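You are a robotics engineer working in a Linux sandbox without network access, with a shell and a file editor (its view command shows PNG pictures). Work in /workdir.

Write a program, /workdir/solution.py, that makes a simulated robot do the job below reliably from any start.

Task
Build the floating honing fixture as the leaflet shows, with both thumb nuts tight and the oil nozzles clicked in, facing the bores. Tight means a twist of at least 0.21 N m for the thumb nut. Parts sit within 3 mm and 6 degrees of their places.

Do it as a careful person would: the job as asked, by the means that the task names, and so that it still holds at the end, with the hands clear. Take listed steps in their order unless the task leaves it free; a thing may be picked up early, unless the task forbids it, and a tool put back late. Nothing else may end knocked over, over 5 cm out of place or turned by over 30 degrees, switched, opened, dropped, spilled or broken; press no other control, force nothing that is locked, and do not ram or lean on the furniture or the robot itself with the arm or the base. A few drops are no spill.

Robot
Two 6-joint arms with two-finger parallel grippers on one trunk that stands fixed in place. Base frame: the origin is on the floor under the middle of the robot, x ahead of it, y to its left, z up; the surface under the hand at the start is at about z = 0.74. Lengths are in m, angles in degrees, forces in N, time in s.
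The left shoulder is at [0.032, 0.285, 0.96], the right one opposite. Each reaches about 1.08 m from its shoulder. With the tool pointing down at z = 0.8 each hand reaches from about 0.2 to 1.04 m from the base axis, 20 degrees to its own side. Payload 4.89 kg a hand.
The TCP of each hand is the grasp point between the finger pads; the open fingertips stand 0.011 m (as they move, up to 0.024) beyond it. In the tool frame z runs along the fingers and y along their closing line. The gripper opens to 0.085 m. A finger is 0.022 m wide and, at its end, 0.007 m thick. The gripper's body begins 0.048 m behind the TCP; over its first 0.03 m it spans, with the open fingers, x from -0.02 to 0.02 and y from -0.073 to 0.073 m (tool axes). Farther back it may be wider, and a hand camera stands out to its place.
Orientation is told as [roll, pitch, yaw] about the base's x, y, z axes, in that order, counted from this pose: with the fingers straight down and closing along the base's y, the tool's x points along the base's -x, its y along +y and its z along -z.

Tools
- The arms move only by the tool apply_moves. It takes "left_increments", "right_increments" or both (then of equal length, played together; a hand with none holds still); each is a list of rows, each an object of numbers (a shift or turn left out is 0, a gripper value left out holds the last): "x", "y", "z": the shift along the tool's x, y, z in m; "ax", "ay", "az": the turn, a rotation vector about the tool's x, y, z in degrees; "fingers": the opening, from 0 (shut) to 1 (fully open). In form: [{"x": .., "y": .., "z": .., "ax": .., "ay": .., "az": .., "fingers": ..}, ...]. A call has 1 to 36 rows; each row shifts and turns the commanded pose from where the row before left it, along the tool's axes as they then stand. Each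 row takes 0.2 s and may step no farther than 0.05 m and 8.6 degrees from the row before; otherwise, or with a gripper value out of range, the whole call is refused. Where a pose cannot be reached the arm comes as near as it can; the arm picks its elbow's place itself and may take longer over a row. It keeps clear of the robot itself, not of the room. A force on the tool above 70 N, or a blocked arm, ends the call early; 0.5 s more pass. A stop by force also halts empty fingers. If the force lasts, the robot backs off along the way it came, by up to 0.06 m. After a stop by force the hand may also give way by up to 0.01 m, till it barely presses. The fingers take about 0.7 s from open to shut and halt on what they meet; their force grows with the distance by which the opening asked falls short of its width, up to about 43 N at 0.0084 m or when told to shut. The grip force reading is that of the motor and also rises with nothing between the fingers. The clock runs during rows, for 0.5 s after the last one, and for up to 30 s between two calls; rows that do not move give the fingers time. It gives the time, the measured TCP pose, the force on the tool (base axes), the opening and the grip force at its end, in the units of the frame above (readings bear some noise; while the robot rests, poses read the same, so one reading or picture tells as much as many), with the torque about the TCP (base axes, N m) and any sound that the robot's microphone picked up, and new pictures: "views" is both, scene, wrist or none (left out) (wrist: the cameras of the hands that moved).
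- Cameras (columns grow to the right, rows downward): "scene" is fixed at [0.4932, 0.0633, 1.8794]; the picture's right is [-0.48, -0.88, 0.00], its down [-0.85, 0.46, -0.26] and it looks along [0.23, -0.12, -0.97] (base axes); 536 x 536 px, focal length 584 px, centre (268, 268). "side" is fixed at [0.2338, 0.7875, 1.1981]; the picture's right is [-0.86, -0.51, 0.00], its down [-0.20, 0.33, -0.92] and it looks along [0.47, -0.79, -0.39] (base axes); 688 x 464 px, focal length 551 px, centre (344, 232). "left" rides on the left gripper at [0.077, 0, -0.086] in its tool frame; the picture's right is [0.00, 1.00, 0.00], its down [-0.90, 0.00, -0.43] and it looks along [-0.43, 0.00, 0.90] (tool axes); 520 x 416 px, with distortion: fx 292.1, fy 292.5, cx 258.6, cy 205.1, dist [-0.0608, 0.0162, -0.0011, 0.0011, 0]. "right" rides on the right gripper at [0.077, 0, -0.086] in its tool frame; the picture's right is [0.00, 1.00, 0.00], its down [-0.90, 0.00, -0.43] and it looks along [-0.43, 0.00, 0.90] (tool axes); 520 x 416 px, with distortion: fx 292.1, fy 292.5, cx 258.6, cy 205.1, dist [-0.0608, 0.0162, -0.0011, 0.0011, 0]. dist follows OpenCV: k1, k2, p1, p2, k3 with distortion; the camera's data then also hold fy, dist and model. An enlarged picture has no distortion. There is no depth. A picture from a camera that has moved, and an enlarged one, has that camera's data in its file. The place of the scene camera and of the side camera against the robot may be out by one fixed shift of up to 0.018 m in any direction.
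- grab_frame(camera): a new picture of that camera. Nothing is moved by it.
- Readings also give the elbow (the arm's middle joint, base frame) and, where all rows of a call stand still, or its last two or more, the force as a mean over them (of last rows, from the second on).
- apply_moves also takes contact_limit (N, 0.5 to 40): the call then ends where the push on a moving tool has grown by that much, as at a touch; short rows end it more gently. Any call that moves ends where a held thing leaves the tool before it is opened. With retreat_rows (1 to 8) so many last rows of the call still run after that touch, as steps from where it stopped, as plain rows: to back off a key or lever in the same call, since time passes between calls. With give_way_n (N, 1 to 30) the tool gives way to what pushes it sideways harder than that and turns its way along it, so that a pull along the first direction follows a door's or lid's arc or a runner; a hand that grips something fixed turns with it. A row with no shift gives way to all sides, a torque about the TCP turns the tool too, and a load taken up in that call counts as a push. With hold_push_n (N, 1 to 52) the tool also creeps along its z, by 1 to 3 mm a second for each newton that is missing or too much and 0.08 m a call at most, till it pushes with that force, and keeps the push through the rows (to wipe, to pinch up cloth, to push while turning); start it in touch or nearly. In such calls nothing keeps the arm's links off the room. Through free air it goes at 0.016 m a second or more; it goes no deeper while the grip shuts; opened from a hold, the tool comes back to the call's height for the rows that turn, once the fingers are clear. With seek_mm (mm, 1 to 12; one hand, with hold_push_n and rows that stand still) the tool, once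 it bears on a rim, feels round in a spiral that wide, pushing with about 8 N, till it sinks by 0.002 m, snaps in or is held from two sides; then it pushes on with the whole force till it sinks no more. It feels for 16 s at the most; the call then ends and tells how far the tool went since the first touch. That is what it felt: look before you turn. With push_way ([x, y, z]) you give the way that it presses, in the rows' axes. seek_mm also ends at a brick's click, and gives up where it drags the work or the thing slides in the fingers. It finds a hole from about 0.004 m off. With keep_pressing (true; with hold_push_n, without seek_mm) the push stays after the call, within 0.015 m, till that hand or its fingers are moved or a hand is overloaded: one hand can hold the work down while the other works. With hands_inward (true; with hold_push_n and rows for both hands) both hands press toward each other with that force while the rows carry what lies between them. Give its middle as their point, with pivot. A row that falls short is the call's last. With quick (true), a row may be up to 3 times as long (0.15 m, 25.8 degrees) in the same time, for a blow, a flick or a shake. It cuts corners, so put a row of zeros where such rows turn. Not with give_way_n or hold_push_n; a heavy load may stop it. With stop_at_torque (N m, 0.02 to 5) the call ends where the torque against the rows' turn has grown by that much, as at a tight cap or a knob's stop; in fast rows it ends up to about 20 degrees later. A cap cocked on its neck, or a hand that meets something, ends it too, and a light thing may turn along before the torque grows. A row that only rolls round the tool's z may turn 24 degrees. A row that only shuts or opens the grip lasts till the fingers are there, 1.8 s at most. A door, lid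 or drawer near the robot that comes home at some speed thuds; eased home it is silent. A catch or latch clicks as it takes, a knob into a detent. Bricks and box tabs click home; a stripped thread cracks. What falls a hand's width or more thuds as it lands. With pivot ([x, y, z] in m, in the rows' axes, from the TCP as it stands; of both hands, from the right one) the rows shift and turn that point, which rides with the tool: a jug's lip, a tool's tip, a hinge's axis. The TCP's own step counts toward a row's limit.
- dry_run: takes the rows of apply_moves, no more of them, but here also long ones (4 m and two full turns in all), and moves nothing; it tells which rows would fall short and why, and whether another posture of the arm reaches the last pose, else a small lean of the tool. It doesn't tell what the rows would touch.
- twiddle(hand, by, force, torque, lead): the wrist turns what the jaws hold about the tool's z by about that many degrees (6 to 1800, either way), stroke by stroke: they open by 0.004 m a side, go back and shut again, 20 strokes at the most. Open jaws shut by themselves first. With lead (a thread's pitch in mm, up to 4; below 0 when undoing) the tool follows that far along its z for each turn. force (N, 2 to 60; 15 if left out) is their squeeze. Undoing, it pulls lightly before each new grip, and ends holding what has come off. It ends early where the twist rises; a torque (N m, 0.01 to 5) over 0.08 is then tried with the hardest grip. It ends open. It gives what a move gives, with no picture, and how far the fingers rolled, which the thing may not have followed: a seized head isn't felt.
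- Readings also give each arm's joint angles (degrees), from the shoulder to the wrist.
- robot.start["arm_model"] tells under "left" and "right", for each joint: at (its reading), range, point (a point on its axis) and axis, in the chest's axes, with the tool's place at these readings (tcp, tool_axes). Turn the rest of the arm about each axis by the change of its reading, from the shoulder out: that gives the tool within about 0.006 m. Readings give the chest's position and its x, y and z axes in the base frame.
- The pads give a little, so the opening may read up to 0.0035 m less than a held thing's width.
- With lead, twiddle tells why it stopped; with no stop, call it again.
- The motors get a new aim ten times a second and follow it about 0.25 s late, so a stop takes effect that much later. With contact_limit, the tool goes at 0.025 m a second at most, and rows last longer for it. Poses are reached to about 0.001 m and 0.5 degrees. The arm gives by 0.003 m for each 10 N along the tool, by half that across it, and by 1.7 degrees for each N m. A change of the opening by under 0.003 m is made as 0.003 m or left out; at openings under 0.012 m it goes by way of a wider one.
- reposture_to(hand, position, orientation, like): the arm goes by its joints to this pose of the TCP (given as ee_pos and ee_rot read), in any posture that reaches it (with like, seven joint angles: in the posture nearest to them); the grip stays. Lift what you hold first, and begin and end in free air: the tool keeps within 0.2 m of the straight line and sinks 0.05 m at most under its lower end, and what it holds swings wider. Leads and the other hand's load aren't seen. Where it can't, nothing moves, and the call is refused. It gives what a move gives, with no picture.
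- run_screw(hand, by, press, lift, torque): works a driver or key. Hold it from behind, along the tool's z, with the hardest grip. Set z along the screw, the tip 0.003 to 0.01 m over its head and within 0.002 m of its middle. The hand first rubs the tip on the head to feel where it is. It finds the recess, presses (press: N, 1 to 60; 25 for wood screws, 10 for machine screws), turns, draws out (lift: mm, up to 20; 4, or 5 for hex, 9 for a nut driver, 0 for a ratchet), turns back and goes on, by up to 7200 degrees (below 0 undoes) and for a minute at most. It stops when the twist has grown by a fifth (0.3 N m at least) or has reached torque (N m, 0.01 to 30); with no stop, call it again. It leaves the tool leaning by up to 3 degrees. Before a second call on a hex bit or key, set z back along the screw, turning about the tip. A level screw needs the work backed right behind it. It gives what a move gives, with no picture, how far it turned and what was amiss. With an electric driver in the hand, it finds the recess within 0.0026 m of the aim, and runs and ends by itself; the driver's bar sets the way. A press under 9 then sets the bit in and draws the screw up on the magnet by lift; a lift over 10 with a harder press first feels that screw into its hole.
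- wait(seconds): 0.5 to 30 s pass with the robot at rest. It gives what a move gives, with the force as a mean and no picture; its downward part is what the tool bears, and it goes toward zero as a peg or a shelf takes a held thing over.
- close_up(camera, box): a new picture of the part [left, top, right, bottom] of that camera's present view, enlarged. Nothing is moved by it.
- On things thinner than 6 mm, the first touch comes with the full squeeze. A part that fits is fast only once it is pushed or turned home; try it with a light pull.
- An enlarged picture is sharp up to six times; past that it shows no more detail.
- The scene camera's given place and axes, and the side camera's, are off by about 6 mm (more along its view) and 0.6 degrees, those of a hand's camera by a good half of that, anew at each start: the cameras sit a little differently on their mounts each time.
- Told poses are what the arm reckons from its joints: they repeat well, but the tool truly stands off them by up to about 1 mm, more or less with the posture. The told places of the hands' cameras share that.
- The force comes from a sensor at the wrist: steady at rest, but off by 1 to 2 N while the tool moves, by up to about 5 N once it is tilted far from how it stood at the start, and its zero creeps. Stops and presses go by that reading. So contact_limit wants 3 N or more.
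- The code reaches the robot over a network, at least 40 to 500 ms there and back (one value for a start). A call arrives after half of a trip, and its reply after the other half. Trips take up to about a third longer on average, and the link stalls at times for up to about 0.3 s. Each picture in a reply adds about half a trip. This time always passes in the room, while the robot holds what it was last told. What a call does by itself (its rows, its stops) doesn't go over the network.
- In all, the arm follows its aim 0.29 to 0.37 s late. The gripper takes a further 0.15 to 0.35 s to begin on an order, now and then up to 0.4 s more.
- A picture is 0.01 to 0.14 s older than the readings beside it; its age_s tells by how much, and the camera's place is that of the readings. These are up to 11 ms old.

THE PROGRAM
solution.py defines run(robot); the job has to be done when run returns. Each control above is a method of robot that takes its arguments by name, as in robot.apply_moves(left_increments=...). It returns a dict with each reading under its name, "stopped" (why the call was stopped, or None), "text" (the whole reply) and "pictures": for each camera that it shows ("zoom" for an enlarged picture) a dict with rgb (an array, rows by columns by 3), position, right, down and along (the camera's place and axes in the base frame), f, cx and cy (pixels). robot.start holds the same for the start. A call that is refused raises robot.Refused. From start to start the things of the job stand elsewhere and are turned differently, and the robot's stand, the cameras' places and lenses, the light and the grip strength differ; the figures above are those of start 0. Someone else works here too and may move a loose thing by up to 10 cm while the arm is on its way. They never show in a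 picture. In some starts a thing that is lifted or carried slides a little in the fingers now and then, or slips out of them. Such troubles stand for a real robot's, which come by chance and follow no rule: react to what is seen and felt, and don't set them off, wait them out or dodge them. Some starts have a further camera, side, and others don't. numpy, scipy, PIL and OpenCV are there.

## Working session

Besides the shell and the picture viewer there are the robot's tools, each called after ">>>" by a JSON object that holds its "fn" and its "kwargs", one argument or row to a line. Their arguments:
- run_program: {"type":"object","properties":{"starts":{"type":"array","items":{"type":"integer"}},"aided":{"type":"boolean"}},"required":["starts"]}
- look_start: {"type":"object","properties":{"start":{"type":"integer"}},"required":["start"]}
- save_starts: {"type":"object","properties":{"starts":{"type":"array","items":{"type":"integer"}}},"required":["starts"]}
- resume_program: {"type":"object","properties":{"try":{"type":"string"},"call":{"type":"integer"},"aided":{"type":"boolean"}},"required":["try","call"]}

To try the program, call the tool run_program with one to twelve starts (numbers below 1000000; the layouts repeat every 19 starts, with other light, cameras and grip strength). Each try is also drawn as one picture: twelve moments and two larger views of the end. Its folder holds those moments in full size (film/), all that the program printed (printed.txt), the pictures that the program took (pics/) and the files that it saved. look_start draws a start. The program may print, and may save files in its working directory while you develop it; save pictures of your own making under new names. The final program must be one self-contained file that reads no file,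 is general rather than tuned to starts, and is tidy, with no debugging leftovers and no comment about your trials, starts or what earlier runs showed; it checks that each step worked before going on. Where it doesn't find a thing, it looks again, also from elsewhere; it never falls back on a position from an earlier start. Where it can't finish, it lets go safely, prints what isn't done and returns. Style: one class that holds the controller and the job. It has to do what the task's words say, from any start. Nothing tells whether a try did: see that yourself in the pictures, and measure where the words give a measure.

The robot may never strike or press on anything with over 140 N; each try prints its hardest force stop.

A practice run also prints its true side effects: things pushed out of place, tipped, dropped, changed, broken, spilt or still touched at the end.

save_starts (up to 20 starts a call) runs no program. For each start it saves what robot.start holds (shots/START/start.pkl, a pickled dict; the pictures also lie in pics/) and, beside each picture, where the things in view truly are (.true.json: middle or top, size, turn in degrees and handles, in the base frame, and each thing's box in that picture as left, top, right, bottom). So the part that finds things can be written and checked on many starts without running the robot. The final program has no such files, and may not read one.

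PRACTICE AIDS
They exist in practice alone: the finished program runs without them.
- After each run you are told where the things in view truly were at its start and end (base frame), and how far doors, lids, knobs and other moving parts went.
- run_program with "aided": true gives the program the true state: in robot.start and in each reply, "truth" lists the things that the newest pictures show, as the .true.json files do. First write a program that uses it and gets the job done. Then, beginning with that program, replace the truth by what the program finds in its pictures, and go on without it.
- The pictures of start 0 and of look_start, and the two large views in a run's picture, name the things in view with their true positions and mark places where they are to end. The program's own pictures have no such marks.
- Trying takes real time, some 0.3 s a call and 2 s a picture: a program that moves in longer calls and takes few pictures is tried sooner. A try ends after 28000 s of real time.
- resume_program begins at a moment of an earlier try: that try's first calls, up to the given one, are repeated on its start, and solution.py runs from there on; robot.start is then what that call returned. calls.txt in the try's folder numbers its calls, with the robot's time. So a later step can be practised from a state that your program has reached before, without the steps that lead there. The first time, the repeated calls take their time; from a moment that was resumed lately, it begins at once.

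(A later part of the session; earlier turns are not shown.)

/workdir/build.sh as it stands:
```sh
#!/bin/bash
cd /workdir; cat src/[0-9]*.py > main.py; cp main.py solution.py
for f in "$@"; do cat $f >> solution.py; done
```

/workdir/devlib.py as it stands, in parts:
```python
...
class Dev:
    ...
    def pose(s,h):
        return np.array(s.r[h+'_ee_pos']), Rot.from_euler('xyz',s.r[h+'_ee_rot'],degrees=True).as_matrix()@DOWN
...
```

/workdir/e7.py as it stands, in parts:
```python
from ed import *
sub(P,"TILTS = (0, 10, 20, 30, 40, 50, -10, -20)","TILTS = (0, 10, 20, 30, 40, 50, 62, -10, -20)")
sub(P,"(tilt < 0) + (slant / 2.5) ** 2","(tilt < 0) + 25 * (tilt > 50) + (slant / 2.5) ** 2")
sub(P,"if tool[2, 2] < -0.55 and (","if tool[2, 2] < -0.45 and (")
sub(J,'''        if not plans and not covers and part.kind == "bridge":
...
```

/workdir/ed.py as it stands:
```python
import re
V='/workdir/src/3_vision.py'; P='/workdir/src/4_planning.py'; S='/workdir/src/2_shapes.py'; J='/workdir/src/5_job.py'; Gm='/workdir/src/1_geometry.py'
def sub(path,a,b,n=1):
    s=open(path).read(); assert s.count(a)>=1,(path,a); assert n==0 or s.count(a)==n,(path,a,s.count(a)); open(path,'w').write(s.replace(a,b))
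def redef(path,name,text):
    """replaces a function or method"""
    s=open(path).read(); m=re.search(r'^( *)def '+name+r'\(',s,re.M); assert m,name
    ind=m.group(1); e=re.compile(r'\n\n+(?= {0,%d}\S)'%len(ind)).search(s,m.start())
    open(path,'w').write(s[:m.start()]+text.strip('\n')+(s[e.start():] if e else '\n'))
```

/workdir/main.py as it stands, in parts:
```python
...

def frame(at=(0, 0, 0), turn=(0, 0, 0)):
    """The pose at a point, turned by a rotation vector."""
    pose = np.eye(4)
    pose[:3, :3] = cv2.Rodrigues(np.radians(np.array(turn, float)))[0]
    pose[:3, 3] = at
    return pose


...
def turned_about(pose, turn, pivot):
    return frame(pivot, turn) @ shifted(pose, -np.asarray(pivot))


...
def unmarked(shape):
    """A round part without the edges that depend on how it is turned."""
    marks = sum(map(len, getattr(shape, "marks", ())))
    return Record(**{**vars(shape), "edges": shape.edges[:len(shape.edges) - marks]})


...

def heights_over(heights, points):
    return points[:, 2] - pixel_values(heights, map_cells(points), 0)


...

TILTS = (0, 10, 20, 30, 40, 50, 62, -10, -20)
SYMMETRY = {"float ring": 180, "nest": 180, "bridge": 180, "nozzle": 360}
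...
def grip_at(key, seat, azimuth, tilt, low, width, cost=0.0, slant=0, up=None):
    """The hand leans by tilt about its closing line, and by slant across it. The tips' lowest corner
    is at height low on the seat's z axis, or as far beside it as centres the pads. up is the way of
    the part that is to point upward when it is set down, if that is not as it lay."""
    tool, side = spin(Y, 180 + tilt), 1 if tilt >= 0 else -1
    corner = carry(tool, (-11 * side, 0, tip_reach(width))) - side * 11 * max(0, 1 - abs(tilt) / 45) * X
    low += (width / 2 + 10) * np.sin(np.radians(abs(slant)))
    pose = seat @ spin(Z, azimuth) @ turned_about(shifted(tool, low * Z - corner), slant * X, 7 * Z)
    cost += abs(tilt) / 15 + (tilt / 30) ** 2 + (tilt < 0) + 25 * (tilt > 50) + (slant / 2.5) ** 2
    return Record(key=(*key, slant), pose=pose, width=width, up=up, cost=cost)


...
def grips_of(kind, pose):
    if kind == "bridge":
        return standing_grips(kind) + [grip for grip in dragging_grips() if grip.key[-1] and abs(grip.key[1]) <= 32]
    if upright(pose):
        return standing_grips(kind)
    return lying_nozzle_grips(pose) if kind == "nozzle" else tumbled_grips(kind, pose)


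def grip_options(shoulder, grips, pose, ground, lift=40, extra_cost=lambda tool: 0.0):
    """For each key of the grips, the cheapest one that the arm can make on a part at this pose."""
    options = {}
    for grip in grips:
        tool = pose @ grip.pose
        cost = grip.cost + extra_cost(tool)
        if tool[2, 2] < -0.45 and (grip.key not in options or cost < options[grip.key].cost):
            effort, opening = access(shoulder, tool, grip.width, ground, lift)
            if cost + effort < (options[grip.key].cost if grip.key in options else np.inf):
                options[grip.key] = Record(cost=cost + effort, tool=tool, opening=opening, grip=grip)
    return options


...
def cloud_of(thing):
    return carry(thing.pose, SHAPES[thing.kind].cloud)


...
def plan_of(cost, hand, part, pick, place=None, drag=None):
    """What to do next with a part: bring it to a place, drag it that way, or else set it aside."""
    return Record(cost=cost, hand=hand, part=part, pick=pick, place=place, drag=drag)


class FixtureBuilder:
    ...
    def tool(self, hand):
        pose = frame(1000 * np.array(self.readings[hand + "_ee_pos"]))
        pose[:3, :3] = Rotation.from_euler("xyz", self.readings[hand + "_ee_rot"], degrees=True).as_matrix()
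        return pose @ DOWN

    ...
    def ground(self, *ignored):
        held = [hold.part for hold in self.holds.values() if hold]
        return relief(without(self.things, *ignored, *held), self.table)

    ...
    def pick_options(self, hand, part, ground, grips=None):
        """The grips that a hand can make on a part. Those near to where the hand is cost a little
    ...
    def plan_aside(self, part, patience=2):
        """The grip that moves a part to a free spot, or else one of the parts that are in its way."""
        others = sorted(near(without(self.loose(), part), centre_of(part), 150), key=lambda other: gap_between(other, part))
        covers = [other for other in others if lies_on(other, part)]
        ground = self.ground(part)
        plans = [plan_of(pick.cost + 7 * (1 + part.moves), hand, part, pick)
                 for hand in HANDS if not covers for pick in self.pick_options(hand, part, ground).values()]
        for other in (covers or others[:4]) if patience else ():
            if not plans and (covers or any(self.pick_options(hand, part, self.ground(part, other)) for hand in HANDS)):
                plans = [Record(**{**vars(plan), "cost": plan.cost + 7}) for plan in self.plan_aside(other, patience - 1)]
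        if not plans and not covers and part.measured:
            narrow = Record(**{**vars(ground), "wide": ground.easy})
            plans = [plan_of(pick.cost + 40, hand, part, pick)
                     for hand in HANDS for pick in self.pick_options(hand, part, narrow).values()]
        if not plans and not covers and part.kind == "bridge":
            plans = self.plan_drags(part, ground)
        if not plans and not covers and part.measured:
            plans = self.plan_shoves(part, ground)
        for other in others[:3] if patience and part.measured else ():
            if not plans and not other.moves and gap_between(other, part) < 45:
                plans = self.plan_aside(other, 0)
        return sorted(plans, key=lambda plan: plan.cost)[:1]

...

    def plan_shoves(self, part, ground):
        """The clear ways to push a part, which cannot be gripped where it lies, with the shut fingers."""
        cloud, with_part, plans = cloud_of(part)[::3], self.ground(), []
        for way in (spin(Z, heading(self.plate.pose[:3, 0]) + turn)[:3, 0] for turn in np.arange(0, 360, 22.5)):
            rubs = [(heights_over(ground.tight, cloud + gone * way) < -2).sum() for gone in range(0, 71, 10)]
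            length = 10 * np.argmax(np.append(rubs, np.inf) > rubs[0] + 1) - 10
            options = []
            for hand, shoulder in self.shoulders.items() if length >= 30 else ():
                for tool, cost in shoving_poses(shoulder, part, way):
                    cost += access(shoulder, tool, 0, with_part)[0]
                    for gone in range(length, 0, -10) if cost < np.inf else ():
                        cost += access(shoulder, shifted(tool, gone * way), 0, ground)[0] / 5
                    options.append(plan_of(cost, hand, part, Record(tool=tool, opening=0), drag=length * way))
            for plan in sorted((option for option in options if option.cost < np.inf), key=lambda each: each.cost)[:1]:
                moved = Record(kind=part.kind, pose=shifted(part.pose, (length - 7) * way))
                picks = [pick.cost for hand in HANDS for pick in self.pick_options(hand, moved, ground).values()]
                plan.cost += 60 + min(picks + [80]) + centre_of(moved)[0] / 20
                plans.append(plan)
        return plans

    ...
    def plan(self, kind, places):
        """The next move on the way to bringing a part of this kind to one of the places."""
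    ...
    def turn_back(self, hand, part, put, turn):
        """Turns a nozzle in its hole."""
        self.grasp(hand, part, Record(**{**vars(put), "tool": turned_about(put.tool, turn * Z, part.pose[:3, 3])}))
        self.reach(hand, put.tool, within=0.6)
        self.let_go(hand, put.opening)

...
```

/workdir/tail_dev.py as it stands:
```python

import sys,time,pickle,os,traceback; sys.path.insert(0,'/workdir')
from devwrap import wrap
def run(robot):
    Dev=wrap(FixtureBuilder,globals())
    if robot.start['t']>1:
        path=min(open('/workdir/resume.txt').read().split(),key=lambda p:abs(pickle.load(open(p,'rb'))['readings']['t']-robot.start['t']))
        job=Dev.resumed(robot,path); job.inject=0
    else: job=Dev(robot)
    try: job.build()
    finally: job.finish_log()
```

```bash
cd /workdir && cat > e8.py <<'EOF'
from ed import *
sub(P,"TILTS = (0, 10, 20, 30, 40, 50, 62, -10, -20)","TILTS = (0, 10, 20, 30, 40, 50, -10, -20)")
sub(P,"(tilt < 0) + 25 * (tilt > 50) + (slant / 2.5) ** 2","(tilt < 0) + (slant / 2.5) ** 2")
sub(P,"if tool[2, 2] < -0.45 and (","if tool[2, 2] < -0.55 and (")
sub(J,'''        if not plans and not covers and part.measured:
            narrow = Record(**{**vars(ground), "wide": ground.easy})
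            plans = [plan_of(pick.cost + 40, hand, part, pick)
                     for hand in HANDS for pick in self.pick_options(hand, part, narrow).values()]
''','')
sub(J,'''            plans = self.plan_shoves(part, ground)
''','''            grounds = ground, self.ground()
            plans = self.plan_shoves(part, *grounds) or self.plan_shoves(part, *map(narrowed, grounds))
''')
sub(J,'''    def plan_shoves(self, part, ground):''','''    def plan_shoves(self, part, ground, with_part):''')
sub(J,'''cloud, with_part, plans = cloud_of(part)[::3], self.ground(), []''','''cloud, plans = cloud_of(part)[::3], []''')
sub(P,'''def heights_over(heights, points):''','''def narrowed(ground):
    """A relief without its widest margin, for slow moves in a tight spot."""
    return altered(ground, wide=ground.easy)


def heights_over(heights, points):''')
sub(Gm,'''def frame(at=''','''def altered(record, **changes):
    return Record(**{**vars(record), **changes})


def frame(at=''')
sub(S,'''Record(**{**vars(shape), "edges": shape.edges[:len(shape.edges) - marks]})''','''altered(shape, edges=shape.edges[:len(shape.edges) - marks])''')
sub(J,'''Record(**{**vars(plan), "cost": plan.cost + 7})''','''altered(plan, cost=plan.cost + 7)''')
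sub(J,'''Record(**{**vars(put), "tool": turned_about(put.tool, turn * Z, part.pose[:3, 3])})''','''altered(put, tool=turned_about(put.tool, turn * Z, part.pose[:3, 3]))''')
EOF
python3 e8.py && ./build.sh tail_dev.py && grep -n "vars(" src/*.py; (timeout 500 python3 mc.py 73 74 & timeout 500 python3 mc.py 96 97; wait)
```

```text
src/1_geometry.py:23:    return Record(**{**vars(record), **changes})
73 16 FAILED 47s rows 1491 sleL1! sleL1! MOVED rinL1! MOVED rinL0! nesL0! nesL4! busR0 DROP busR0! busR6 busL0! MOVED spaR0! spaR2! MOVED briL0! MOVED nutR0! nutR0 nutL0 DROP(drag[  1. -70.])(drag[  1. -60.])(drag[-1. 70.]) FAIL no thumb nut can be gripped FAIL no thumb nut can be gripped []
96 1 FAILED 73s rows 3394 sleR1! sleR1! rinR0 DROP MOVED rinR20 rinL0! rinR6 rinR0! nesL0! MOVED nesL0! busR0 DROP busR0! busR4! spaR0! spaR4! MOVED briL0! MOVED nutR0! nutR0 DROP(drag[ 0. 70.])(drag[ -0. -70.])(drag[ 0. 70.])(drag[ -0. -70.])(drag[ 0. 70.])(drag[ -0. -70.])(drag[ 0. 70.])(drag[ -0. -70.])(drag[ 0. 70.])(drag[ -0. -70.])(drag[ 0. 70.]) FAIL no good grip on the thumb nut was found(drag[ -0. -70.])(drag[ 0. 70.])(drag[ -0. -70.])(drag[ 0. 70.])(drag[ -0. -70.])(drag[ 0. 70.])(drag[ -0. -70.])(drag[ 0. 70.])(drag[ -0. -70.])(drag[ 0. 70.])(drag[ -0. -70.])(drag[ 0. 70.]) FAIL no good grip on the thumb nut was found []
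```

```bash
cd /workdir && cat > e9.py <<'EOF'
from ed import *
sub(J,'''            grounds = ground, self.ground()
            plans = self.plan_shoves(part, *grounds) or self.plan_shoves(part, *map(narrowed, grounds))
''','''            plans = self.plan_shoves(part, ground) or self.plan_cramped(part, ground)
''')
sub(J,'''    def plan_shoves(self, part, ground, with_part):''','''    def plan_cramped(self, part, ground):
        """Grips with the edges of the pads, and with little room round the hand."""
        grips = [altered(grip, pose=grip.pose @ frame((side, 0, -back)))
                 for grip in grips_of(part.kind, part.pose) for side, back in product((-6, 6), (0, 5))]
        return [plan_of(100 + pick.cost, hand, part, pick) for hand in HANDS
                for pick in self.pick_options(hand, part, altered(ground, wide=ground.easy), grips).values()]

    def plan_shoves(self, part, ground):''')
sub(J,'''cloud, plans = cloud_of(part)[::3], []''','''cloud, with_part, plans = cloud_of(part)[::3], self.ground(), []''')
sub(P,'''def narrowed(ground):
    """A relief without its widest margin, for slow moves in a tight spot."""
    return altered(ground, wide=ground.easy)


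''','')
EOF
python3 e9.py && ./build.sh tail_dev.py; (timeout 500 python3 mc.py 73 74 & timeout 500 python3 mc.py 96 97; wait)
```

```text
73 16 ok 48s rows 1863 29 []
96 1 ok 53s rows 2149 30 []
```

>>> {"fn": "run_program", "kwargs": {
  "starts": [175,190,191,192,193,194,195,196,197,198,199,200]
}}

```text
start 175: the program ran to its end; ended at 1361 s after 561 calls; force stops 0; side effects: none; picture: runs/025_start175/film.png
truly, at the start (base frame, m): bronze guide sleeve middle [0.563, 0.272, 0.749], turned -30.0 degrees; brass float ring middle [0.734, 0.21, 0.748], turned 147.0 degrees; black nest middle [0.92, 0.215, 0.749], turned -79.0 degrees; raw bushing middle [0.64, 0.097, 0.75], turned 168.0 degrees; spacer sleeve middle [0.782, -0.209, 0.761], turned -29.0 degrees; bronze guide sleeve middle [0.905, 0.129, 0.749], turned 8.0 degrees; brass float ring middle [1.049, 0.34, 0.748], turned -100.0 degrees; black nest middle [0.76, 0.382, 0.749], turned 3.0 degrees; raw bushing middle [0.967, 0.06, 0.75], turned 159.0 degrees; spacer sleeve middle [0.668, -0.292, 0.761], turned 8.0 degrees; blue clamp bridge middle [0.867, 0.35, 0.746], turned 87.0 degrees; thumb nut middle [0.72, 0.045, 0.75], turned -167.0 degrees; oil nozzle middle [0.848, 0.146, 0.765], turned 118.0 degrees; thumb nut middle [0.77, -0.294, 0.75], turned 95.0 degrees; oil nozzle middle [0.975, -0.244, 0.749], turned -20.0 degrees
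truly, at the end (base frame, m): bronze guide sleeve middle [0.81, 0.137, 0.757], turned -94.0 degrees; brass float ring middle [0.81, 0.137, 0.768], turned 90.0 degrees; black nest middle [0.811, 0.062, 0.781], turned 1.0 degrees; raw bushing middle [0.811, 0.137, 0.792], turned 168.0 degrees; spacer sleeve middle [0.81, 0.191, 0.781], turned -83.0 degrees; bronze guide sleeve middle [0.81, 0.063, 0.757], turned -37.0 degrees; brass float ring middle [0.81, 0.062, 0.768], turned 90.0 degrees; black nest middle [0.811, 0.137, 0.781], turned 0.0 degrees; raw bushing middle [0.811, 0.062, 0.792], turned 160.0 degrees; spacer sleeve middle [0.811, 0.008, 0.781], turned 9.0 degrees; blue clamp bridge middle [0.811, 0.1, 0.809], turned 90.0 degrees; thumb nut middle [0.81, 0.192, 0.825], turned -172.0 degrees; oil nozzle middle [0.849, 0.137, 0.796], turned -90.0 degrees; thumb nut middle [0.81, 0.008, 0.825], turned 97.0 degrees; oil nozzle middle [0.849, 0.063, 0.796], turned -90.0 degrees
Mishap: the nozzle has slipped out of the left hand.
Mishap: the left hand did not get through: stopped in row 8 (left hand): the force on the tool changed by as much as was asked; the commanded pose now lies on the row's line, as far along as the tool got.
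The fixture is built.

start 190: the program ran to its end; ended at 1350 s after 478 calls; force stops 1, the hardest at 70 N; side effects: none; picture: runs/025_start190/film.png
truly, at the start (base frame, m): bronze guide sleeve middle [0.854, 0.096, 0.749], turned -132.0 degrees; brass float ring middle [0.663, 0.122, 0.748], turned -61.0 degrees; black nest middle [0.627, 0.392, 0.749], turned -46.0 degrees; raw bushing middle [0.69, -0.112, 0.75], turned 105.0 degrees; spacer sleeve middle [0.624, -0.235, 0.761], turned 49.0 degrees; bronze guide sleeve middle [1.057, 0.23, 0.749], turned 77.0 degrees; brass float ring middle [0.868, 0.218, 0.748], turned -90.0 degrees; black nest middle [0.949, -0.029, 0.749], turned -132.0 degrees; raw bushing middle [0.913, -0.116, 0.75], turned -87.0 degrees; spacer sleeve middle [0.659, -0.417, 0.761], turned -121.0 degrees; blue clamp bridge middle [0.894, 0.303, 0.756], turned 176.0 degrees; thumb nut middle [0.845, -0.211, 0.75], turned -140.0 degrees; oil nozzle middle [0.704, -0.305, 0.745], turned 70.0 degrees; thumb nut middle [0.879, -0.36, 0.75], turned 1.0 degrees; oil nozzle middle [0.958, -0.201, 0.745], turned 71.0 degrees
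truly, at the end (base frame, m): bronze guide sleeve middle [0.81, -0.013, 0.757], turned -131.0 degrees; brass float ring middle [0.81, -0.086, 0.768], turned -90.0 degrees; black nest middle [0.81, -0.013, 0.781], turned 0.0 degrees; raw bushing middle [0.809, -0.087, 0.792], turned 105.0 degrees; spacer sleeve middle [0.81, 0.042, 0.781], turned 49.0 degrees; bronze guide sleeve middle [0.81, -0.086, 0.757], turned 48.0 degrees; brass float ring middle [0.81, -0.013, 0.768], turned -90.0 degrees; black nest middle [0.81, -0.087, 0.781], turned 180.0 degrees; raw bushing middle [0.81, -0.012, 0.792], turned -87.0 degrees; spacer sleeve middle [0.81, -0.141, 0.781], turned -151.0 degrees; blue clamp bridge middle [0.81, -0.05, 0.809], turned 90.0 degrees; thumb nut middle [0.81, 0.042, 0.825], turned -151.0 degrees; oil nozzle middle [0.849, -0.013, 0.796], turned -90.0 degrees; thumb nut middle [0.81, -0.142, 0.825], turned 1.0 degrees; oil nozzle middle [0.849, -0.087, 0.796], turned -90.0 degrees
Mishap: the bushing has slipped out of the right hand.
The fixture is built.

start 191: the program ran to its end; ended at 1219 s after 484 calls; force stops 1, the hardest at 70 N; side effects: none; picture: runs/025_start191/film.png
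truly, at the start (base frame, m): bronze guide sleeve middle [0.701, 0.05, 0.749], turned 12.0 degrees; brass float ring middle [0.647, 0.158, 0.748], turned 60.0 degrees; black nest middle [0.693, 0.359, 0.749], turned -175.0 degrees; raw bushing middle [0.942, -0.102, 0.75], turned -26.0 degrees; spacer sleeve middle [1.006, -0.157, 0.761], turned 155.0 degrees; bronze guide sleeve middle [0.709, -0.033, 0.749], turned -77.0 degrees; brass float ring middle [0.901, 0.145, 0.748], turned -96.0 degrees; black nest middle [0.841, 0.374, 0.749], turned -101.0 degrees; raw bushing middle [0.788, -0.201, 0.75], turned -177.0 degrees; spacer sleeve middle [0.818, -0.491, 0.761], turned 164.0 degrees; blue clamp bridge middle [0.954, 0.345, 0.756], turned -73.0 degrees; thumb nut middle [0.637, -0.301, 0.75], turned 119.0 degrees; oil nozzle middle [0.84, -0.28, 0.745], turned 77.0 degrees; thumb nut middle [0.742, -0.446, 0.75], turned 70.0 degrees; oil nozzle middle [0.921, 0.003, 0.745], turned 116.0 degrees
truly, at the end (base frame, m): bronze guide sleeve middle [0.81, -0.087, 0.757], turned 40.0 degrees; brass float ring middle [0.81, -0.087, 0.768], turned 90.0 degrees; black nest middle [0.81, -0.087, 0.781], turned 180.0 degrees; raw bushing middle [0.81, -0.013, 0.792], turned 7.0 degrees; spacer sleeve middle [0.81, 0.042, 0.781], turned -171.0 degrees; bronze guide sleeve middle [0.81, -0.013, 0.757], turned -31.0 degrees; brass float ring middle [0.81, -0.013, 0.768], turned -90.0 degrees; black nest middle [0.81, -0.013, 0.781], turned 0.0 degrees; raw bushing middle [0.811, -0.087, 0.792], turned -175.0 degrees; spacer sleeve middle [0.811, -0.142, 0.781], turned 134.0 degrees; blue clamp bridge middle [0.81, -0.05, 0.809], turned -90.0 degrees; thumb nut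 middle [0.81, -0.142, 0.825], turned 115.0 degrees; oil nozzle middle [0.849, -0.014, 0.796], turned -90.0 degrees; thumb nut middle [0.81, 0.042, 0.825], turned 55.0 degrees; oil nozzle middle [0.849, -0.087, 0.796], turned -90.0 degrees
Mishap: the float ring is not where it was seen.
Mishap: the bushing has slipped out of the right hand.
The fixture is built.

start 192: the program ran to its end; ended at 1230 s after 486 calls; force stops 0; side effects: none; picture: runs/025_start192/film.png
truly, at the start (base frame, m): bronze guide sleeve middle [0.946, 0.173, 0.749], turned 140.0 degrees; brass float ring middle [0.808, 0.476, 0.748], turned 29.0 degrees; black nest middle [0.54, 0.326, 0.749], turned 102.0 degrees; raw bushing middle [0.706, 0.188, 0.75], turned 115.0 degrees; spacer sleeve middle [0.743, 0.034, 0.761], turned 145.0 degrees; bronze guide sleeve middle [0.7, 0.093, 0.749], turned 156.0 degrees; brass float ring middle [1.068, 0.369, 0.748], turned -21.0 degrees; black nest middle [0.859, 0.404, 0.749], turned 105.0 degrees; raw bushing middle [0.884, 0.292, 0.75], turned -168.0 degrees; spacer sleeve middle [0.918, -0.343, 0.761], turned -114.0 degrees; blue clamp bridge middle [0.77, 0.405, 0.755], turned -106.0 degrees; thumb nut middle [0.719, -0.261, 0.75], turned 19.0 degrees; oil nozzle middle [0.754, -0.132, 0.745], turned 146.0 degrees; thumb nut middle [0.848, -0.134, 0.75], turned -166.0 degrees; oil nozzle middle [0.639, -0.2, 0.745], turned -83.0 degrees
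truly, at the end (base frame, m): bronze guide sleeve middle [0.81, 0.063, 0.757], turned 125.0 degrees; brass float ring middle [0.81, 0.137, 0.768], turned -90.0 degrees; black nest middle [0.81, 0.137, 0.781], turned -180.0 degrees; raw bushing middle [0.81, 0.137, 0.792], turned 115.0 degrees; spacer sleeve middle [0.811, 0.192, 0.781], turned 115.0 degrees; bronze guide sleeve middle [0.81, 0.137, 0.757], turned 111.0 degrees; brass float ring middle [0.81, 0.063, 0.768], turned -90.0 degrees; black nest middle [0.81, 0.063, 0.781], turned 180.0 degrees; raw bushing middle [0.81, 0.063, 0.792], turned -168.0 degrees; spacer sleeve middle [0.811, 0.008, 0.781], turned -159.0 degrees; blue clamp bridge middle [0.81, 0.1, 0.809], turned -90.0 degrees; thumb nut middle [0.81, 0.008, 0.825], turned 11.0 degrees; oil nozzle middle [0.849, 0.137, 0.796], turned -91.0 degrees; thumb nut middle [0.81, 0.192, 0.825], turned -162.0 degrees; oil nozzle middle [0.849, 0.063, 0.796], turned -90.0 degrees
Mishap: the left hand has missed the float ring.
Mishap: the spacer is not where it was seen.
The fixture is built.

start 193: the program ran to its end; ended at 1234 s after 520 calls; force stops 1, the hardest at 70 N; side effects: none; picture: runs/025_start193/film.png
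truly, at the start (base frame, m): bronze guide sleeve middle [0.663, 0.139, 0.749], turned -151.0 degrees; brass float ring middle [0.866, 0.466, 0.748], turned -125.0 degrees; black nest middle [0.567, 0.173, 0.749], turned -160.0 degrees; raw bushing middle [1.02, -0.225, 0.75], turned -78.0 degrees; spacer sleeve middle [0.762, -0.294, 0.761], turned -109.0 degrees; bronze guide sleeve middle [0.724, 0.457, 0.749], turned 134.0 degrees; brass float ring middle [0.741, 0.267, 0.748], turned 36.0 degrees; black nest middle [1.102, 0.371, 0.749], turned 149.0 degrees; raw bushing middle [0.824, -0.055, 0.75], turned 146.0 degrees; spacer sleeve middle [0.715, -0.039, 0.761], turned -159.0 degrees; blue clamp bridge middle [0.954, 0.041, 0.746], turned 88.0 degrees; thumb nut middle [0.74, 0.054, 0.75], turned -113.0 degrees; oil nozzle middle [0.829, -0.187, 0.745], turned 101.0 degrees; thumb nut middle [0.632, -0.014, 0.75], turned -104.0 degrees; oil nozzle middle [0.652, -0.2, 0.745], turned -111.0 degrees
truly, at the end (base frame, m): bronze guide sleeve middle [0.81, 0.063, 0.757], turned 164.0 degrees; brass float ring middle [0.81, 0.137, 0.768], turned -90.0 degrees; black nest middle [0.811, 0.138, 0.781], turned 180.0 degrees; raw bushing middle [0.811, 0.063, 0.792], turned -78.0 degrees; spacer sleeve middle [0.81, 0.008, 0.781], turned -109.0 degrees; bronze guide sleeve middle [0.81, 0.137, 0.757], turned 179.0 degrees; brass float ring middle [0.81, 0.063, 0.768], turned -90.0 degrees; black nest middle [0.811, 0.063, 0.781], turned 0.0 degrees; raw bushing middle [0.81, 0.138, 0.792], turned 145.0 degrees; spacer sleeve middle [0.81, 0.192, 0.781], turned -173.0 degrees; blue clamp bridge middle [0.81, 0.099, 0.809], turned 90.0 degrees; thumb nut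 middle [0.81, 0.008, 0.825], turned -113.0 degrees; oil nozzle middle [0.849, 0.137, 0.796], turned -91.0 degrees; thumb nut middle [0.81, 0.192, 0.825], turned -99.0 degrees; oil nozzle middle [0.849, 0.063, 0.796], turned -90.0 degrees
Mishap: the bridge has slipped out of the left hand.
Mishap: the bridge is not where it was seen.
Mishap: the bridge is not where it was seen.
Mishap: the bridge is not where it was seen.
The fixture is built.

start 194: the program ran to its end; ended at 1365 s after 492 calls; force stops 0; side effects: none; picture: runs/025_start194/film.png
truly, at the start (base frame, m): bronze guide sleeve middle [0.563, 0.272, 0.749], turned -30.0 degrees; brass float ring middle [0.734, 0.21, 0.748], turned 147.0 degrees; black nest middle [0.92, 0.215, 0.749], turned -79.0 degrees; raw bushing middle [0.64, 0.097, 0.75], turned 168.0 degrees; spacer sleeve middle [0.782, -0.209, 0.761], turned -29.0 degrees; bronze guide sleeve middle [0.905, 0.129, 0.749], turned 8.0 degrees; brass float ring middle [1.049, 0.34, 0.748], turned -100.0 degrees; black nest middle [0.76, 0.382, 0.749], turned 3.0 degrees; raw bushing middle [0.967, 0.06, 0.75], turned 159.0 degrees; spacer sleeve middle [0.668, -0.292, 0.761], turned 8.0 degrees; blue clamp bridge middle [0.867, 0.35, 0.746], turned 87.0 degrees; thumb nut middle [0.72, 0.045, 0.75], turned -167.0 degrees; oil nozzle middle [0.848, 0.146, 0.765], turned 118.0 degrees; thumb nut middle [0.77, -0.294, 0.75], turned 95.0 degrees; oil nozzle middle [0.975, -0.244, 0.749], turned -20.0 degrees
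truly, at the end (base frame, m): bronze guide sleeve middle [0.81, 0.137, 0.757], turned -94.0 degrees; brass float ring middle [0.81, 0.063, 0.768], turned 90.0 degrees; black nest middle [0.81, 0.063, 0.781], turned 0.0 degrees; raw bushing middle [0.809, 0.137, 0.792], turned 168.0 degrees; spacer sleeve middle [0.81, 0.192, 0.781], turned -29.0 degrees; bronze guide sleeve middle [0.81, 0.063, 0.757], turned -37.0 degrees; brass float ring middle [0.81, 0.137, 0.768], turned -90.0 degrees; black nest middle [0.81, 0.137, 0.781], turned -1.0 degrees; raw bushing middle [0.81, 0.063, 0.792], turned 159.0 degrees; spacer sleeve middle [0.809, 0.008, 0.781], turned 11.0 degrees; blue clamp bridge middle [0.811, 0.1, 0.809], turned 90.0 degrees; thumb nut middle [0.81, 0.192, 0.825], turned -170.0 degrees; oil nozzle middle [0.849, 0.137, 0.796], turned -91.0 degrees; thumb nut middle [0.81, 0.008, 0.825], turned 94.0 degrees; oil nozzle middle [0.849, 0.063, 0.796], turned -90.0 degrees
Mishap: the left hand did not get through: stopped in row 8 (left hand): the force on the tool changed by as much as was asked; the commanded pose now lies on the row's line, as far along as the tool got.
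The fixture is built.

start 195: the program ran to its end; ended at 1461 s after 528 calls; force stops 1, the hardest at 70 N; side effects: none; picture: runs/025_start195/film.png
truly, at the start (base frame, m): bronze guide sleeve middle [0.858, 0.244, 0.749], turned -154.0 degrees; brass float ring middle [0.801, 0.539, 0.748], turned -33.0 degrees; black nest middle [0.945, 0.161, 0.749], turned 91.0 degrees; raw bushing middle [0.947, -0.314, 0.75], turned -25.0 degrees; spacer sleeve middle [0.611, -0.024, 0.761], turned -70.0 degrees; bronze guide sleeve middle [0.917, 0.028, 0.749], turned -16.0 degrees; brass float ring middle [1.116, 0.383, 0.748], turned -117.0 degrees; black nest middle [0.616, 0.324, 0.749], turned 44.0 degrees; raw bushing middle [0.716, 0.163, 0.75], turned 65.0 degrees; spacer sleeve middle [0.814, -0.237, 0.761], turned -127.0 degrees; blue clamp bridge middle [0.933, 0.391, 0.757], turned 30.0 degrees; thumb nut middle [0.878, -0.07, 0.75], turned -94.0 degrees; oil nozzle middle [0.641, 0.132, 0.745], turned 24.0 degrees; thumb nut middle [0.834, -0.319, 0.75], turned -68.0 degrees; oil nozzle middle [0.824, -0.381, 0.745], turned 112.0 degrees
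truly, at the end (base frame, m): bronze guide sleeve middle [0.81, 0.137, 0.757], turned -154.0 degrees; brass float ring middle [0.81, 0.137, 0.768], turned -90.0 degrees; black nest middle [0.809, 0.063, 0.781], turned 0.0 degrees; raw bushing middle [0.809, 0.063, 0.792], turned -25.0 degrees; spacer sleeve middle [0.81, 0.192, 0.781], turned -85.0 degrees; bronze guide sleeve middle [0.81, 0.063, 0.757], turned -46.0 degrees; brass float ring middle [0.81, 0.062, 0.768], turned 90.0 degrees; black nest middle [0.81, 0.137, 0.781], turned 0.0 degrees; raw bushing middle [0.81, 0.137, 0.792], turned 61.0 degrees; spacer sleeve middle [0.81, 0.008, 0.781], turned -81.0 degrees; blue clamp bridge middle [0.81, 0.1, 0.809], turned 90.0 degrees; thumb nut middle [0.81, 0.008, 0.825], turned -106.0 degrees; oil nozzle middle [0.849, 0.062, 0.796], turned -90.0 degrees; thumb nut middle [0.81, 0.192, 0.825], turned -132.0 degrees; oil nozzle middle [0.849, 0.136, 0.796], turned -89.0 degrees
Mishap: the bushing is not where it was seen.
Mishap: the thumb nut has slipped out of the right hand.
The fixture is built.

start 196: the program ran to its end; ended at 1508 s after 550 calls; force stops 0; side effects: none; picture: runs/025_start196/film.png
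truly, at the start (base frame, m): bronze guide sleeve middle [0.765, -0.047, 0.749], turned 53.0 degrees; brass float ring middle [0.691, 0.13, 0.748], turned 177.0 degrees; black nest middle [0.861, 0.37, 0.749], turned 169.0 degrees; raw bushing middle [0.649, -0.259, 0.75], turned -36.0 degrees; spacer sleeve middle [0.971, 0.097, 0.761], turned 105.0 degrees; bronze guide sleeve middle [0.967, -0.062, 0.749], turned -167.0 degrees; brass float ring middle [0.826, 0.251, 0.748], turned -112.0 degrees; black nest middle [0.883, 0.479, 0.749], turned 17.0 degrees; raw bushing middle [0.746, -0.259, 0.75], turned 115.0 degrees; spacer sleeve middle [0.96, -0.426, 0.761], turned 59.0 degrees; blue clamp bridge middle [0.778, 0.212, 0.762], turned -148.0 degrees; thumb nut middle [0.852, -0.253, 0.75], turned -126.0 degrees; oil nozzle middle [0.929, -0.139, 0.745], turned 79.0 degrees; thumb nut middle [0.672, -0.125, 0.75], turned 117.0 degrees; oil nozzle middle [0.862, -0.354, 0.745], turned 0.0 degrees
truly, at the end (base frame, m): bronze guide sleeve middle [0.86, 0.087, 0.757], turned -23.0 degrees; brass float ring middle [0.86, 0.088, 0.768], turned 90.0 degrees; black nest middle [0.86, 0.088, 0.781], turned 180.0 degrees; raw bushing middle [0.86, 0.088, 0.792], turned -37.0 degrees; spacer sleeve middle [0.861, 0.142, 0.781], turned 75.0 degrees; bronze guide sleeve middle [0.86, 0.013, 0.757], turned 148.0 degrees; brass float ring middle [0.86, 0.014, 0.768], turned -90.0 degrees; black nest middle [0.859, 0.013, 0.781], turned 0.0 degrees; raw bushing middle [0.859, 0.013, 0.792], turned 40.0 degrees; spacer sleeve middle [0.86, -0.041, 0.781], turned 29.0 degrees; blue clamp bridge middle [0.861, 0.05, 0.809], turned -90.0 degrees; thumb nut middle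 [0.86, -0.042, 0.825], turned -123.0 degrees; oil nozzle middle [0.898, 0.013, 0.797], turned -90.0 degrees; thumb nut middle [0.86, 0.142, 0.825], turned -26.0 degrees; oil nozzle middle [0.899, 0.087, 0.796], turned -90.0 degrees
Mishap: the guide sleeve has slipped out of the left hand.
Mishap: the float ring is not where it was seen.
Mishap: the fingers met something beside the bridge.
Mishap: the nozzle has slipped out of the right hand.
The fixture is built.

start 197: the program ran to its end; ended at 1279 s after 480 calls; force stops 1, the hardest at 70 N; side effects: none; picture: runs/025_start197/film.png
truly, at the start (base frame, m): bronze guide sleeve middle [0.847, 0.282, 0.749], turned -95.0 degrees; brass float ring middle [0.624, 0.174, 0.748], turned 67.0 degrees; black nest middle [0.628, 0.312, 0.749], turned -109.0 degrees; raw bushing middle [0.909, 0.121, 0.75], turned -55.0 degrees; spacer sleeve middle [0.95, 0.012, 0.761], turned -176.0 degrees; bronze guide sleeve middle [0.783, 0.551, 0.749], turned -178.0 degrees; brass float ring middle [0.738, 0.377, 0.748], turned 59.0 degrees; black nest middle [0.901, 0.513, 0.749], turned 78.0 degrees; raw bushing middle [0.719, 0.029, 0.75], turned 100.0 degrees; spacer sleeve middle [1.023, 0.094, 0.761], turned -136.0 degrees; blue clamp bridge middle [0.923, 0.401, 0.757], turned 13.0 degrees; thumb nut middle [0.8, -0.137, 0.75], turned -136.0 degrees; oil nozzle middle [0.752, -0.327, 0.745], turned -141.0 degrees; thumb nut middle [0.892, -0.156, 0.75], turned 37.0 degrees; oil nozzle middle [1.013, -0.305, 0.745], turned -125.0 degrees
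truly, at the end (base frame, m): bronze guide sleeve middle [0.81, 0.137, 0.757], turned -155.0 degrees; brass float ring middle [0.81, 0.137, 0.768], turned 90.0 degrees; black nest middle [0.81, 0.137, 0.781], turned -180.0 degrees; raw bushing middle [0.81, 0.063, 0.792], turned -55.0 degrees; spacer sleeve middle [0.81, 0.191, 0.781], turned -174.0 degrees; bronze guide sleeve middle [0.81, 0.063, 0.757], turned -133.0 degrees; brass float ring middle [0.81, 0.063, 0.768], turned 90.0 degrees; black nest middle [0.81, 0.063, 0.781], turned -179.0 degrees; raw bushing middle [0.811, 0.137, 0.792], turned 100.0 degrees; spacer sleeve middle [0.811, 0.008, 0.781], turned 164.0 degrees; blue clamp bridge middle [0.81, 0.1, 0.809], turned 90.0 degrees; thumb nut middle [0.81, 0.008, 0.825], turned -139.0 degrees; oil nozzle middle [0.849, 0.137, 0.796], turned -90.0 degrees; thumb nut middle [0.81, 0.192, 0.825], turned 22.0 degrees; oil nozzle middle [0.849, 0.063, 0.796], turned -90.0 degrees
Mishap: the fingers met something beside the nest.
The fixture is built.

start 198: the program ran to its end; ended at 1325 s after 556 calls; force stops 0; side effects: none; picture: runs/025_start198/film.png
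truly, at the start (base frame, m): bronze guide sleeve middle [0.739, -0.131, 0.749], turned 171.0 degrees; brass float ring middle [0.73, 0.158, 0.748], turned 97.0 degrees; black nest middle [0.686, 0.02, 0.749], turned -107.0 degrees; raw bushing middle [0.918, 0.05, 0.75], turned -170.0 degrees; spacer sleeve middle [0.858, -0.156, 0.761], turned 25.0 degrees; bronze guide sleeve middle [0.927, 0.126, 0.749], turned 126.0 degrees; brass float ring middle [0.784, 0.459, 0.748], turned -29.0 degrees; black nest middle [0.94, 0.421, 0.749], turned -120.0 degrees; raw bushing middle [1.035, -0.302, 0.75], turned 144.0 degrees; spacer sleeve middle [0.728, -0.456, 0.761], turned -141.0 degrees; blue clamp bridge middle [0.756, 0.275, 0.746], turned 28.0 degrees; thumb nut middle [0.759, -0.348, 0.75], turned -157.0 degrees; oil nozzle middle [0.625, -0.157, 0.745], turned 36.0 degrees; thumb nut middle [0.757, -0.266, 0.75], turned 92.0 degrees; oil nozzle middle [0.852, -0.321, 0.745], turned 106.0 degrees
truly, at the end (base frame, m): bronze guide sleeve middle [0.81, -0.037, 0.757], turned -144.0 degrees; brass float ring middle [0.81, 0.037, 0.768], turned 90.0 degrees; black nest middle [0.81, 0.037, 0.781], turned -180.0 degrees; raw bushing middle [0.81, 0.037, 0.792], turned -172.0 degrees; spacer sleeve middle [0.809, 0.092, 0.781], turned 10.0 degrees; bronze guide sleeve middle [0.81, 0.037, 0.757], turned 111.0 degrees; brass float ring middle [0.81, -0.037, 0.768], turned -90.0 degrees; black nest middle [0.809, -0.037, 0.781], turned 180.0 degrees; raw bushing middle [0.809, -0.036, 0.792], turned 143.0 degrees; spacer sleeve middle [0.81, -0.092, 0.781], turned -171.0 degrees; blue clamp bridge middle [0.811, 0.001, 0.809], turned 90.0 degrees; thumb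 nut middle [0.81, 0.092, 0.825], turned -161.0 degrees; oil nozzle middle [0.849, -0.037, 0.796], turned -89.0 degrees; thumb nut middle [0.81, -0.092, 0.825], turned 94.0 degrees; oil nozzle middle [0.849, 0.037, 0.796], turned -90.0 degrees
Mishap: the fingers met something beside the nest.
Mishap: the nest does not go in.
Mishap: the bushing has slipped out of the left hand.
Mishap: the nozzle has slipped out of the right hand.
The fixture is built.

start 199: the program ran to its end; ended at 1383 s after 542 calls; force stops 0; side effects: none; picture: runs/025_start199/film.png
truly, at the start (base frame, m): bronze guide sleeve middle [0.569, 0.149, 0.749], turned 25.0 degrees; brass float ring middle [0.69, 0.472, 0.748], turned 103.0 degrees; black nest middle [0.713, 0.383, 0.749], turned 104.0 degrees; raw bushing middle [0.678, 0.026, 0.75], turned -49.0 degrees; spacer sleeve middle [0.709, -0.445, 0.761], turned 60.0 degrees; bronze guide sleeve middle [0.942, -0.096, 0.749], turned 161.0 degrees; brass float ring middle [0.951, 0.083, 0.748], turned -49.0 degrees; black nest middle [0.864, 0.286, 0.749], turned 131.0 degrees; raw bushing middle [0.657, -0.179, 0.75], turned 159.0 degrees; spacer sleeve middle [0.613, -0.288, 0.761], turned 42.0 degrees; blue clamp bridge middle [0.812, 0.274, 0.746], turned 114.0 degrees; thumb nut middle [0.905, -0.348, 0.75], turned 86.0 degrees; oil nozzle middle [0.879, -0.22, 0.745], turned 148.0 degrees; thumb nut middle [0.797, -0.197, 0.75], turned -99.0 degrees; oil nozzle middle [1.024, -0.259, 0.745], turned 48.0 degrees
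truly, at the end (base frame, m): 
Mishap: the guide sleeve has slipped out of the right hand.
Mishap: the nozzle has slipped out of the left hand.
The fixture is built.

start 200: the program ran to its end; ended at 1439 s after 589 calls; force stops 0; side effects: none; picture: runs/025_start200/film.png
truly, at the start (base frame, m): bronze guide sleeve middle [0.98, -0.007, 0.749], turned -123.0 degrees; brass float ring middle [0.62, 0.191, 0.748], turned -31.0 degrees; black nest middle [0.788, 0.326, 0.749], turned -59.0 degrees; raw bushing middle [0.752, -0.235, 0.75], turned 38.0 degrees; spacer sleeve middle [0.825, -0.157, 0.761], turned 70.0 degrees; bronze guide sleeve middle [0.694, -0.094, 0.749], turned 4.0 degrees; brass float ring middle [0.896, 0.327, 0.748], turned 66.0 degrees; black nest middle [0.961, 0.425, 0.749], turned -40.0 degrees; raw bushing middle [1.065, -0.303, 0.75], turned -132.0 degrees; spacer sleeve middle [0.762, -0.135, 0.761], turned -166.0 degrees; blue clamp bridge middle [0.638, 0.171, 0.759], turned -28.0 degrees; thumb nut middle [0.892, -0.417, 0.75], turned -92.0 degrees; oil nozzle middle [0.729, -0.008, 0.745], turned -9.0 degrees; thumb nut middle [0.93, -0.36, 0.75], turned 5.0 degrees; oil nozzle middle [0.883, -0.27, 0.745], turned 44.0 degrees
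truly, at the end (base frame, m): bronze guide sleeve middle [0.81, -0.037, 0.757], turned -51.0 degrees; brass float ring middle [0.81, -0.037, 0.768], turned -90.0 degrees; black nest middle [0.81, 0.037, 0.781], turned 0.0 degrees; raw bushing middle [0.81, -0.037, 0.792], turned 38.0 degrees; spacer sleeve middle [0.81, -0.092, 0.781], turned 101.0 degrees; bronze guide sleeve middle [0.81, 0.037, 0.757], turned -26.0 degrees; brass float ring middle [0.81, 0.037, 0.768], turned 90.0 degrees; black nest middle [0.81, -0.037, 0.781], turned 0.0 degrees; raw bushing middle [0.81, 0.037, 0.792], turned -70.0 degrees; spacer sleeve middle [0.81, 0.092, 0.781], turned 18.0 degrees; blue clamp bridge middle [0.81, 0.0, 0.809], turned -90.0 degrees; thumb nut middle [0.81, -0.092, 0.825], turned 144.0 degrees; oil nozzle middle [0.849, -0.036, 0.796], turned -91.0 degrees; thumb nut middle [0.81, 0.092, 0.825], turned -6.0 degrees; oil nozzle middle [0.849, 0.037, 0.796], turned -90.0 degrees
Mishap: the bridge has slipped out of the left hand.
Mishap: the spacer has slipped out of the right hand.
The fixture is built.
```

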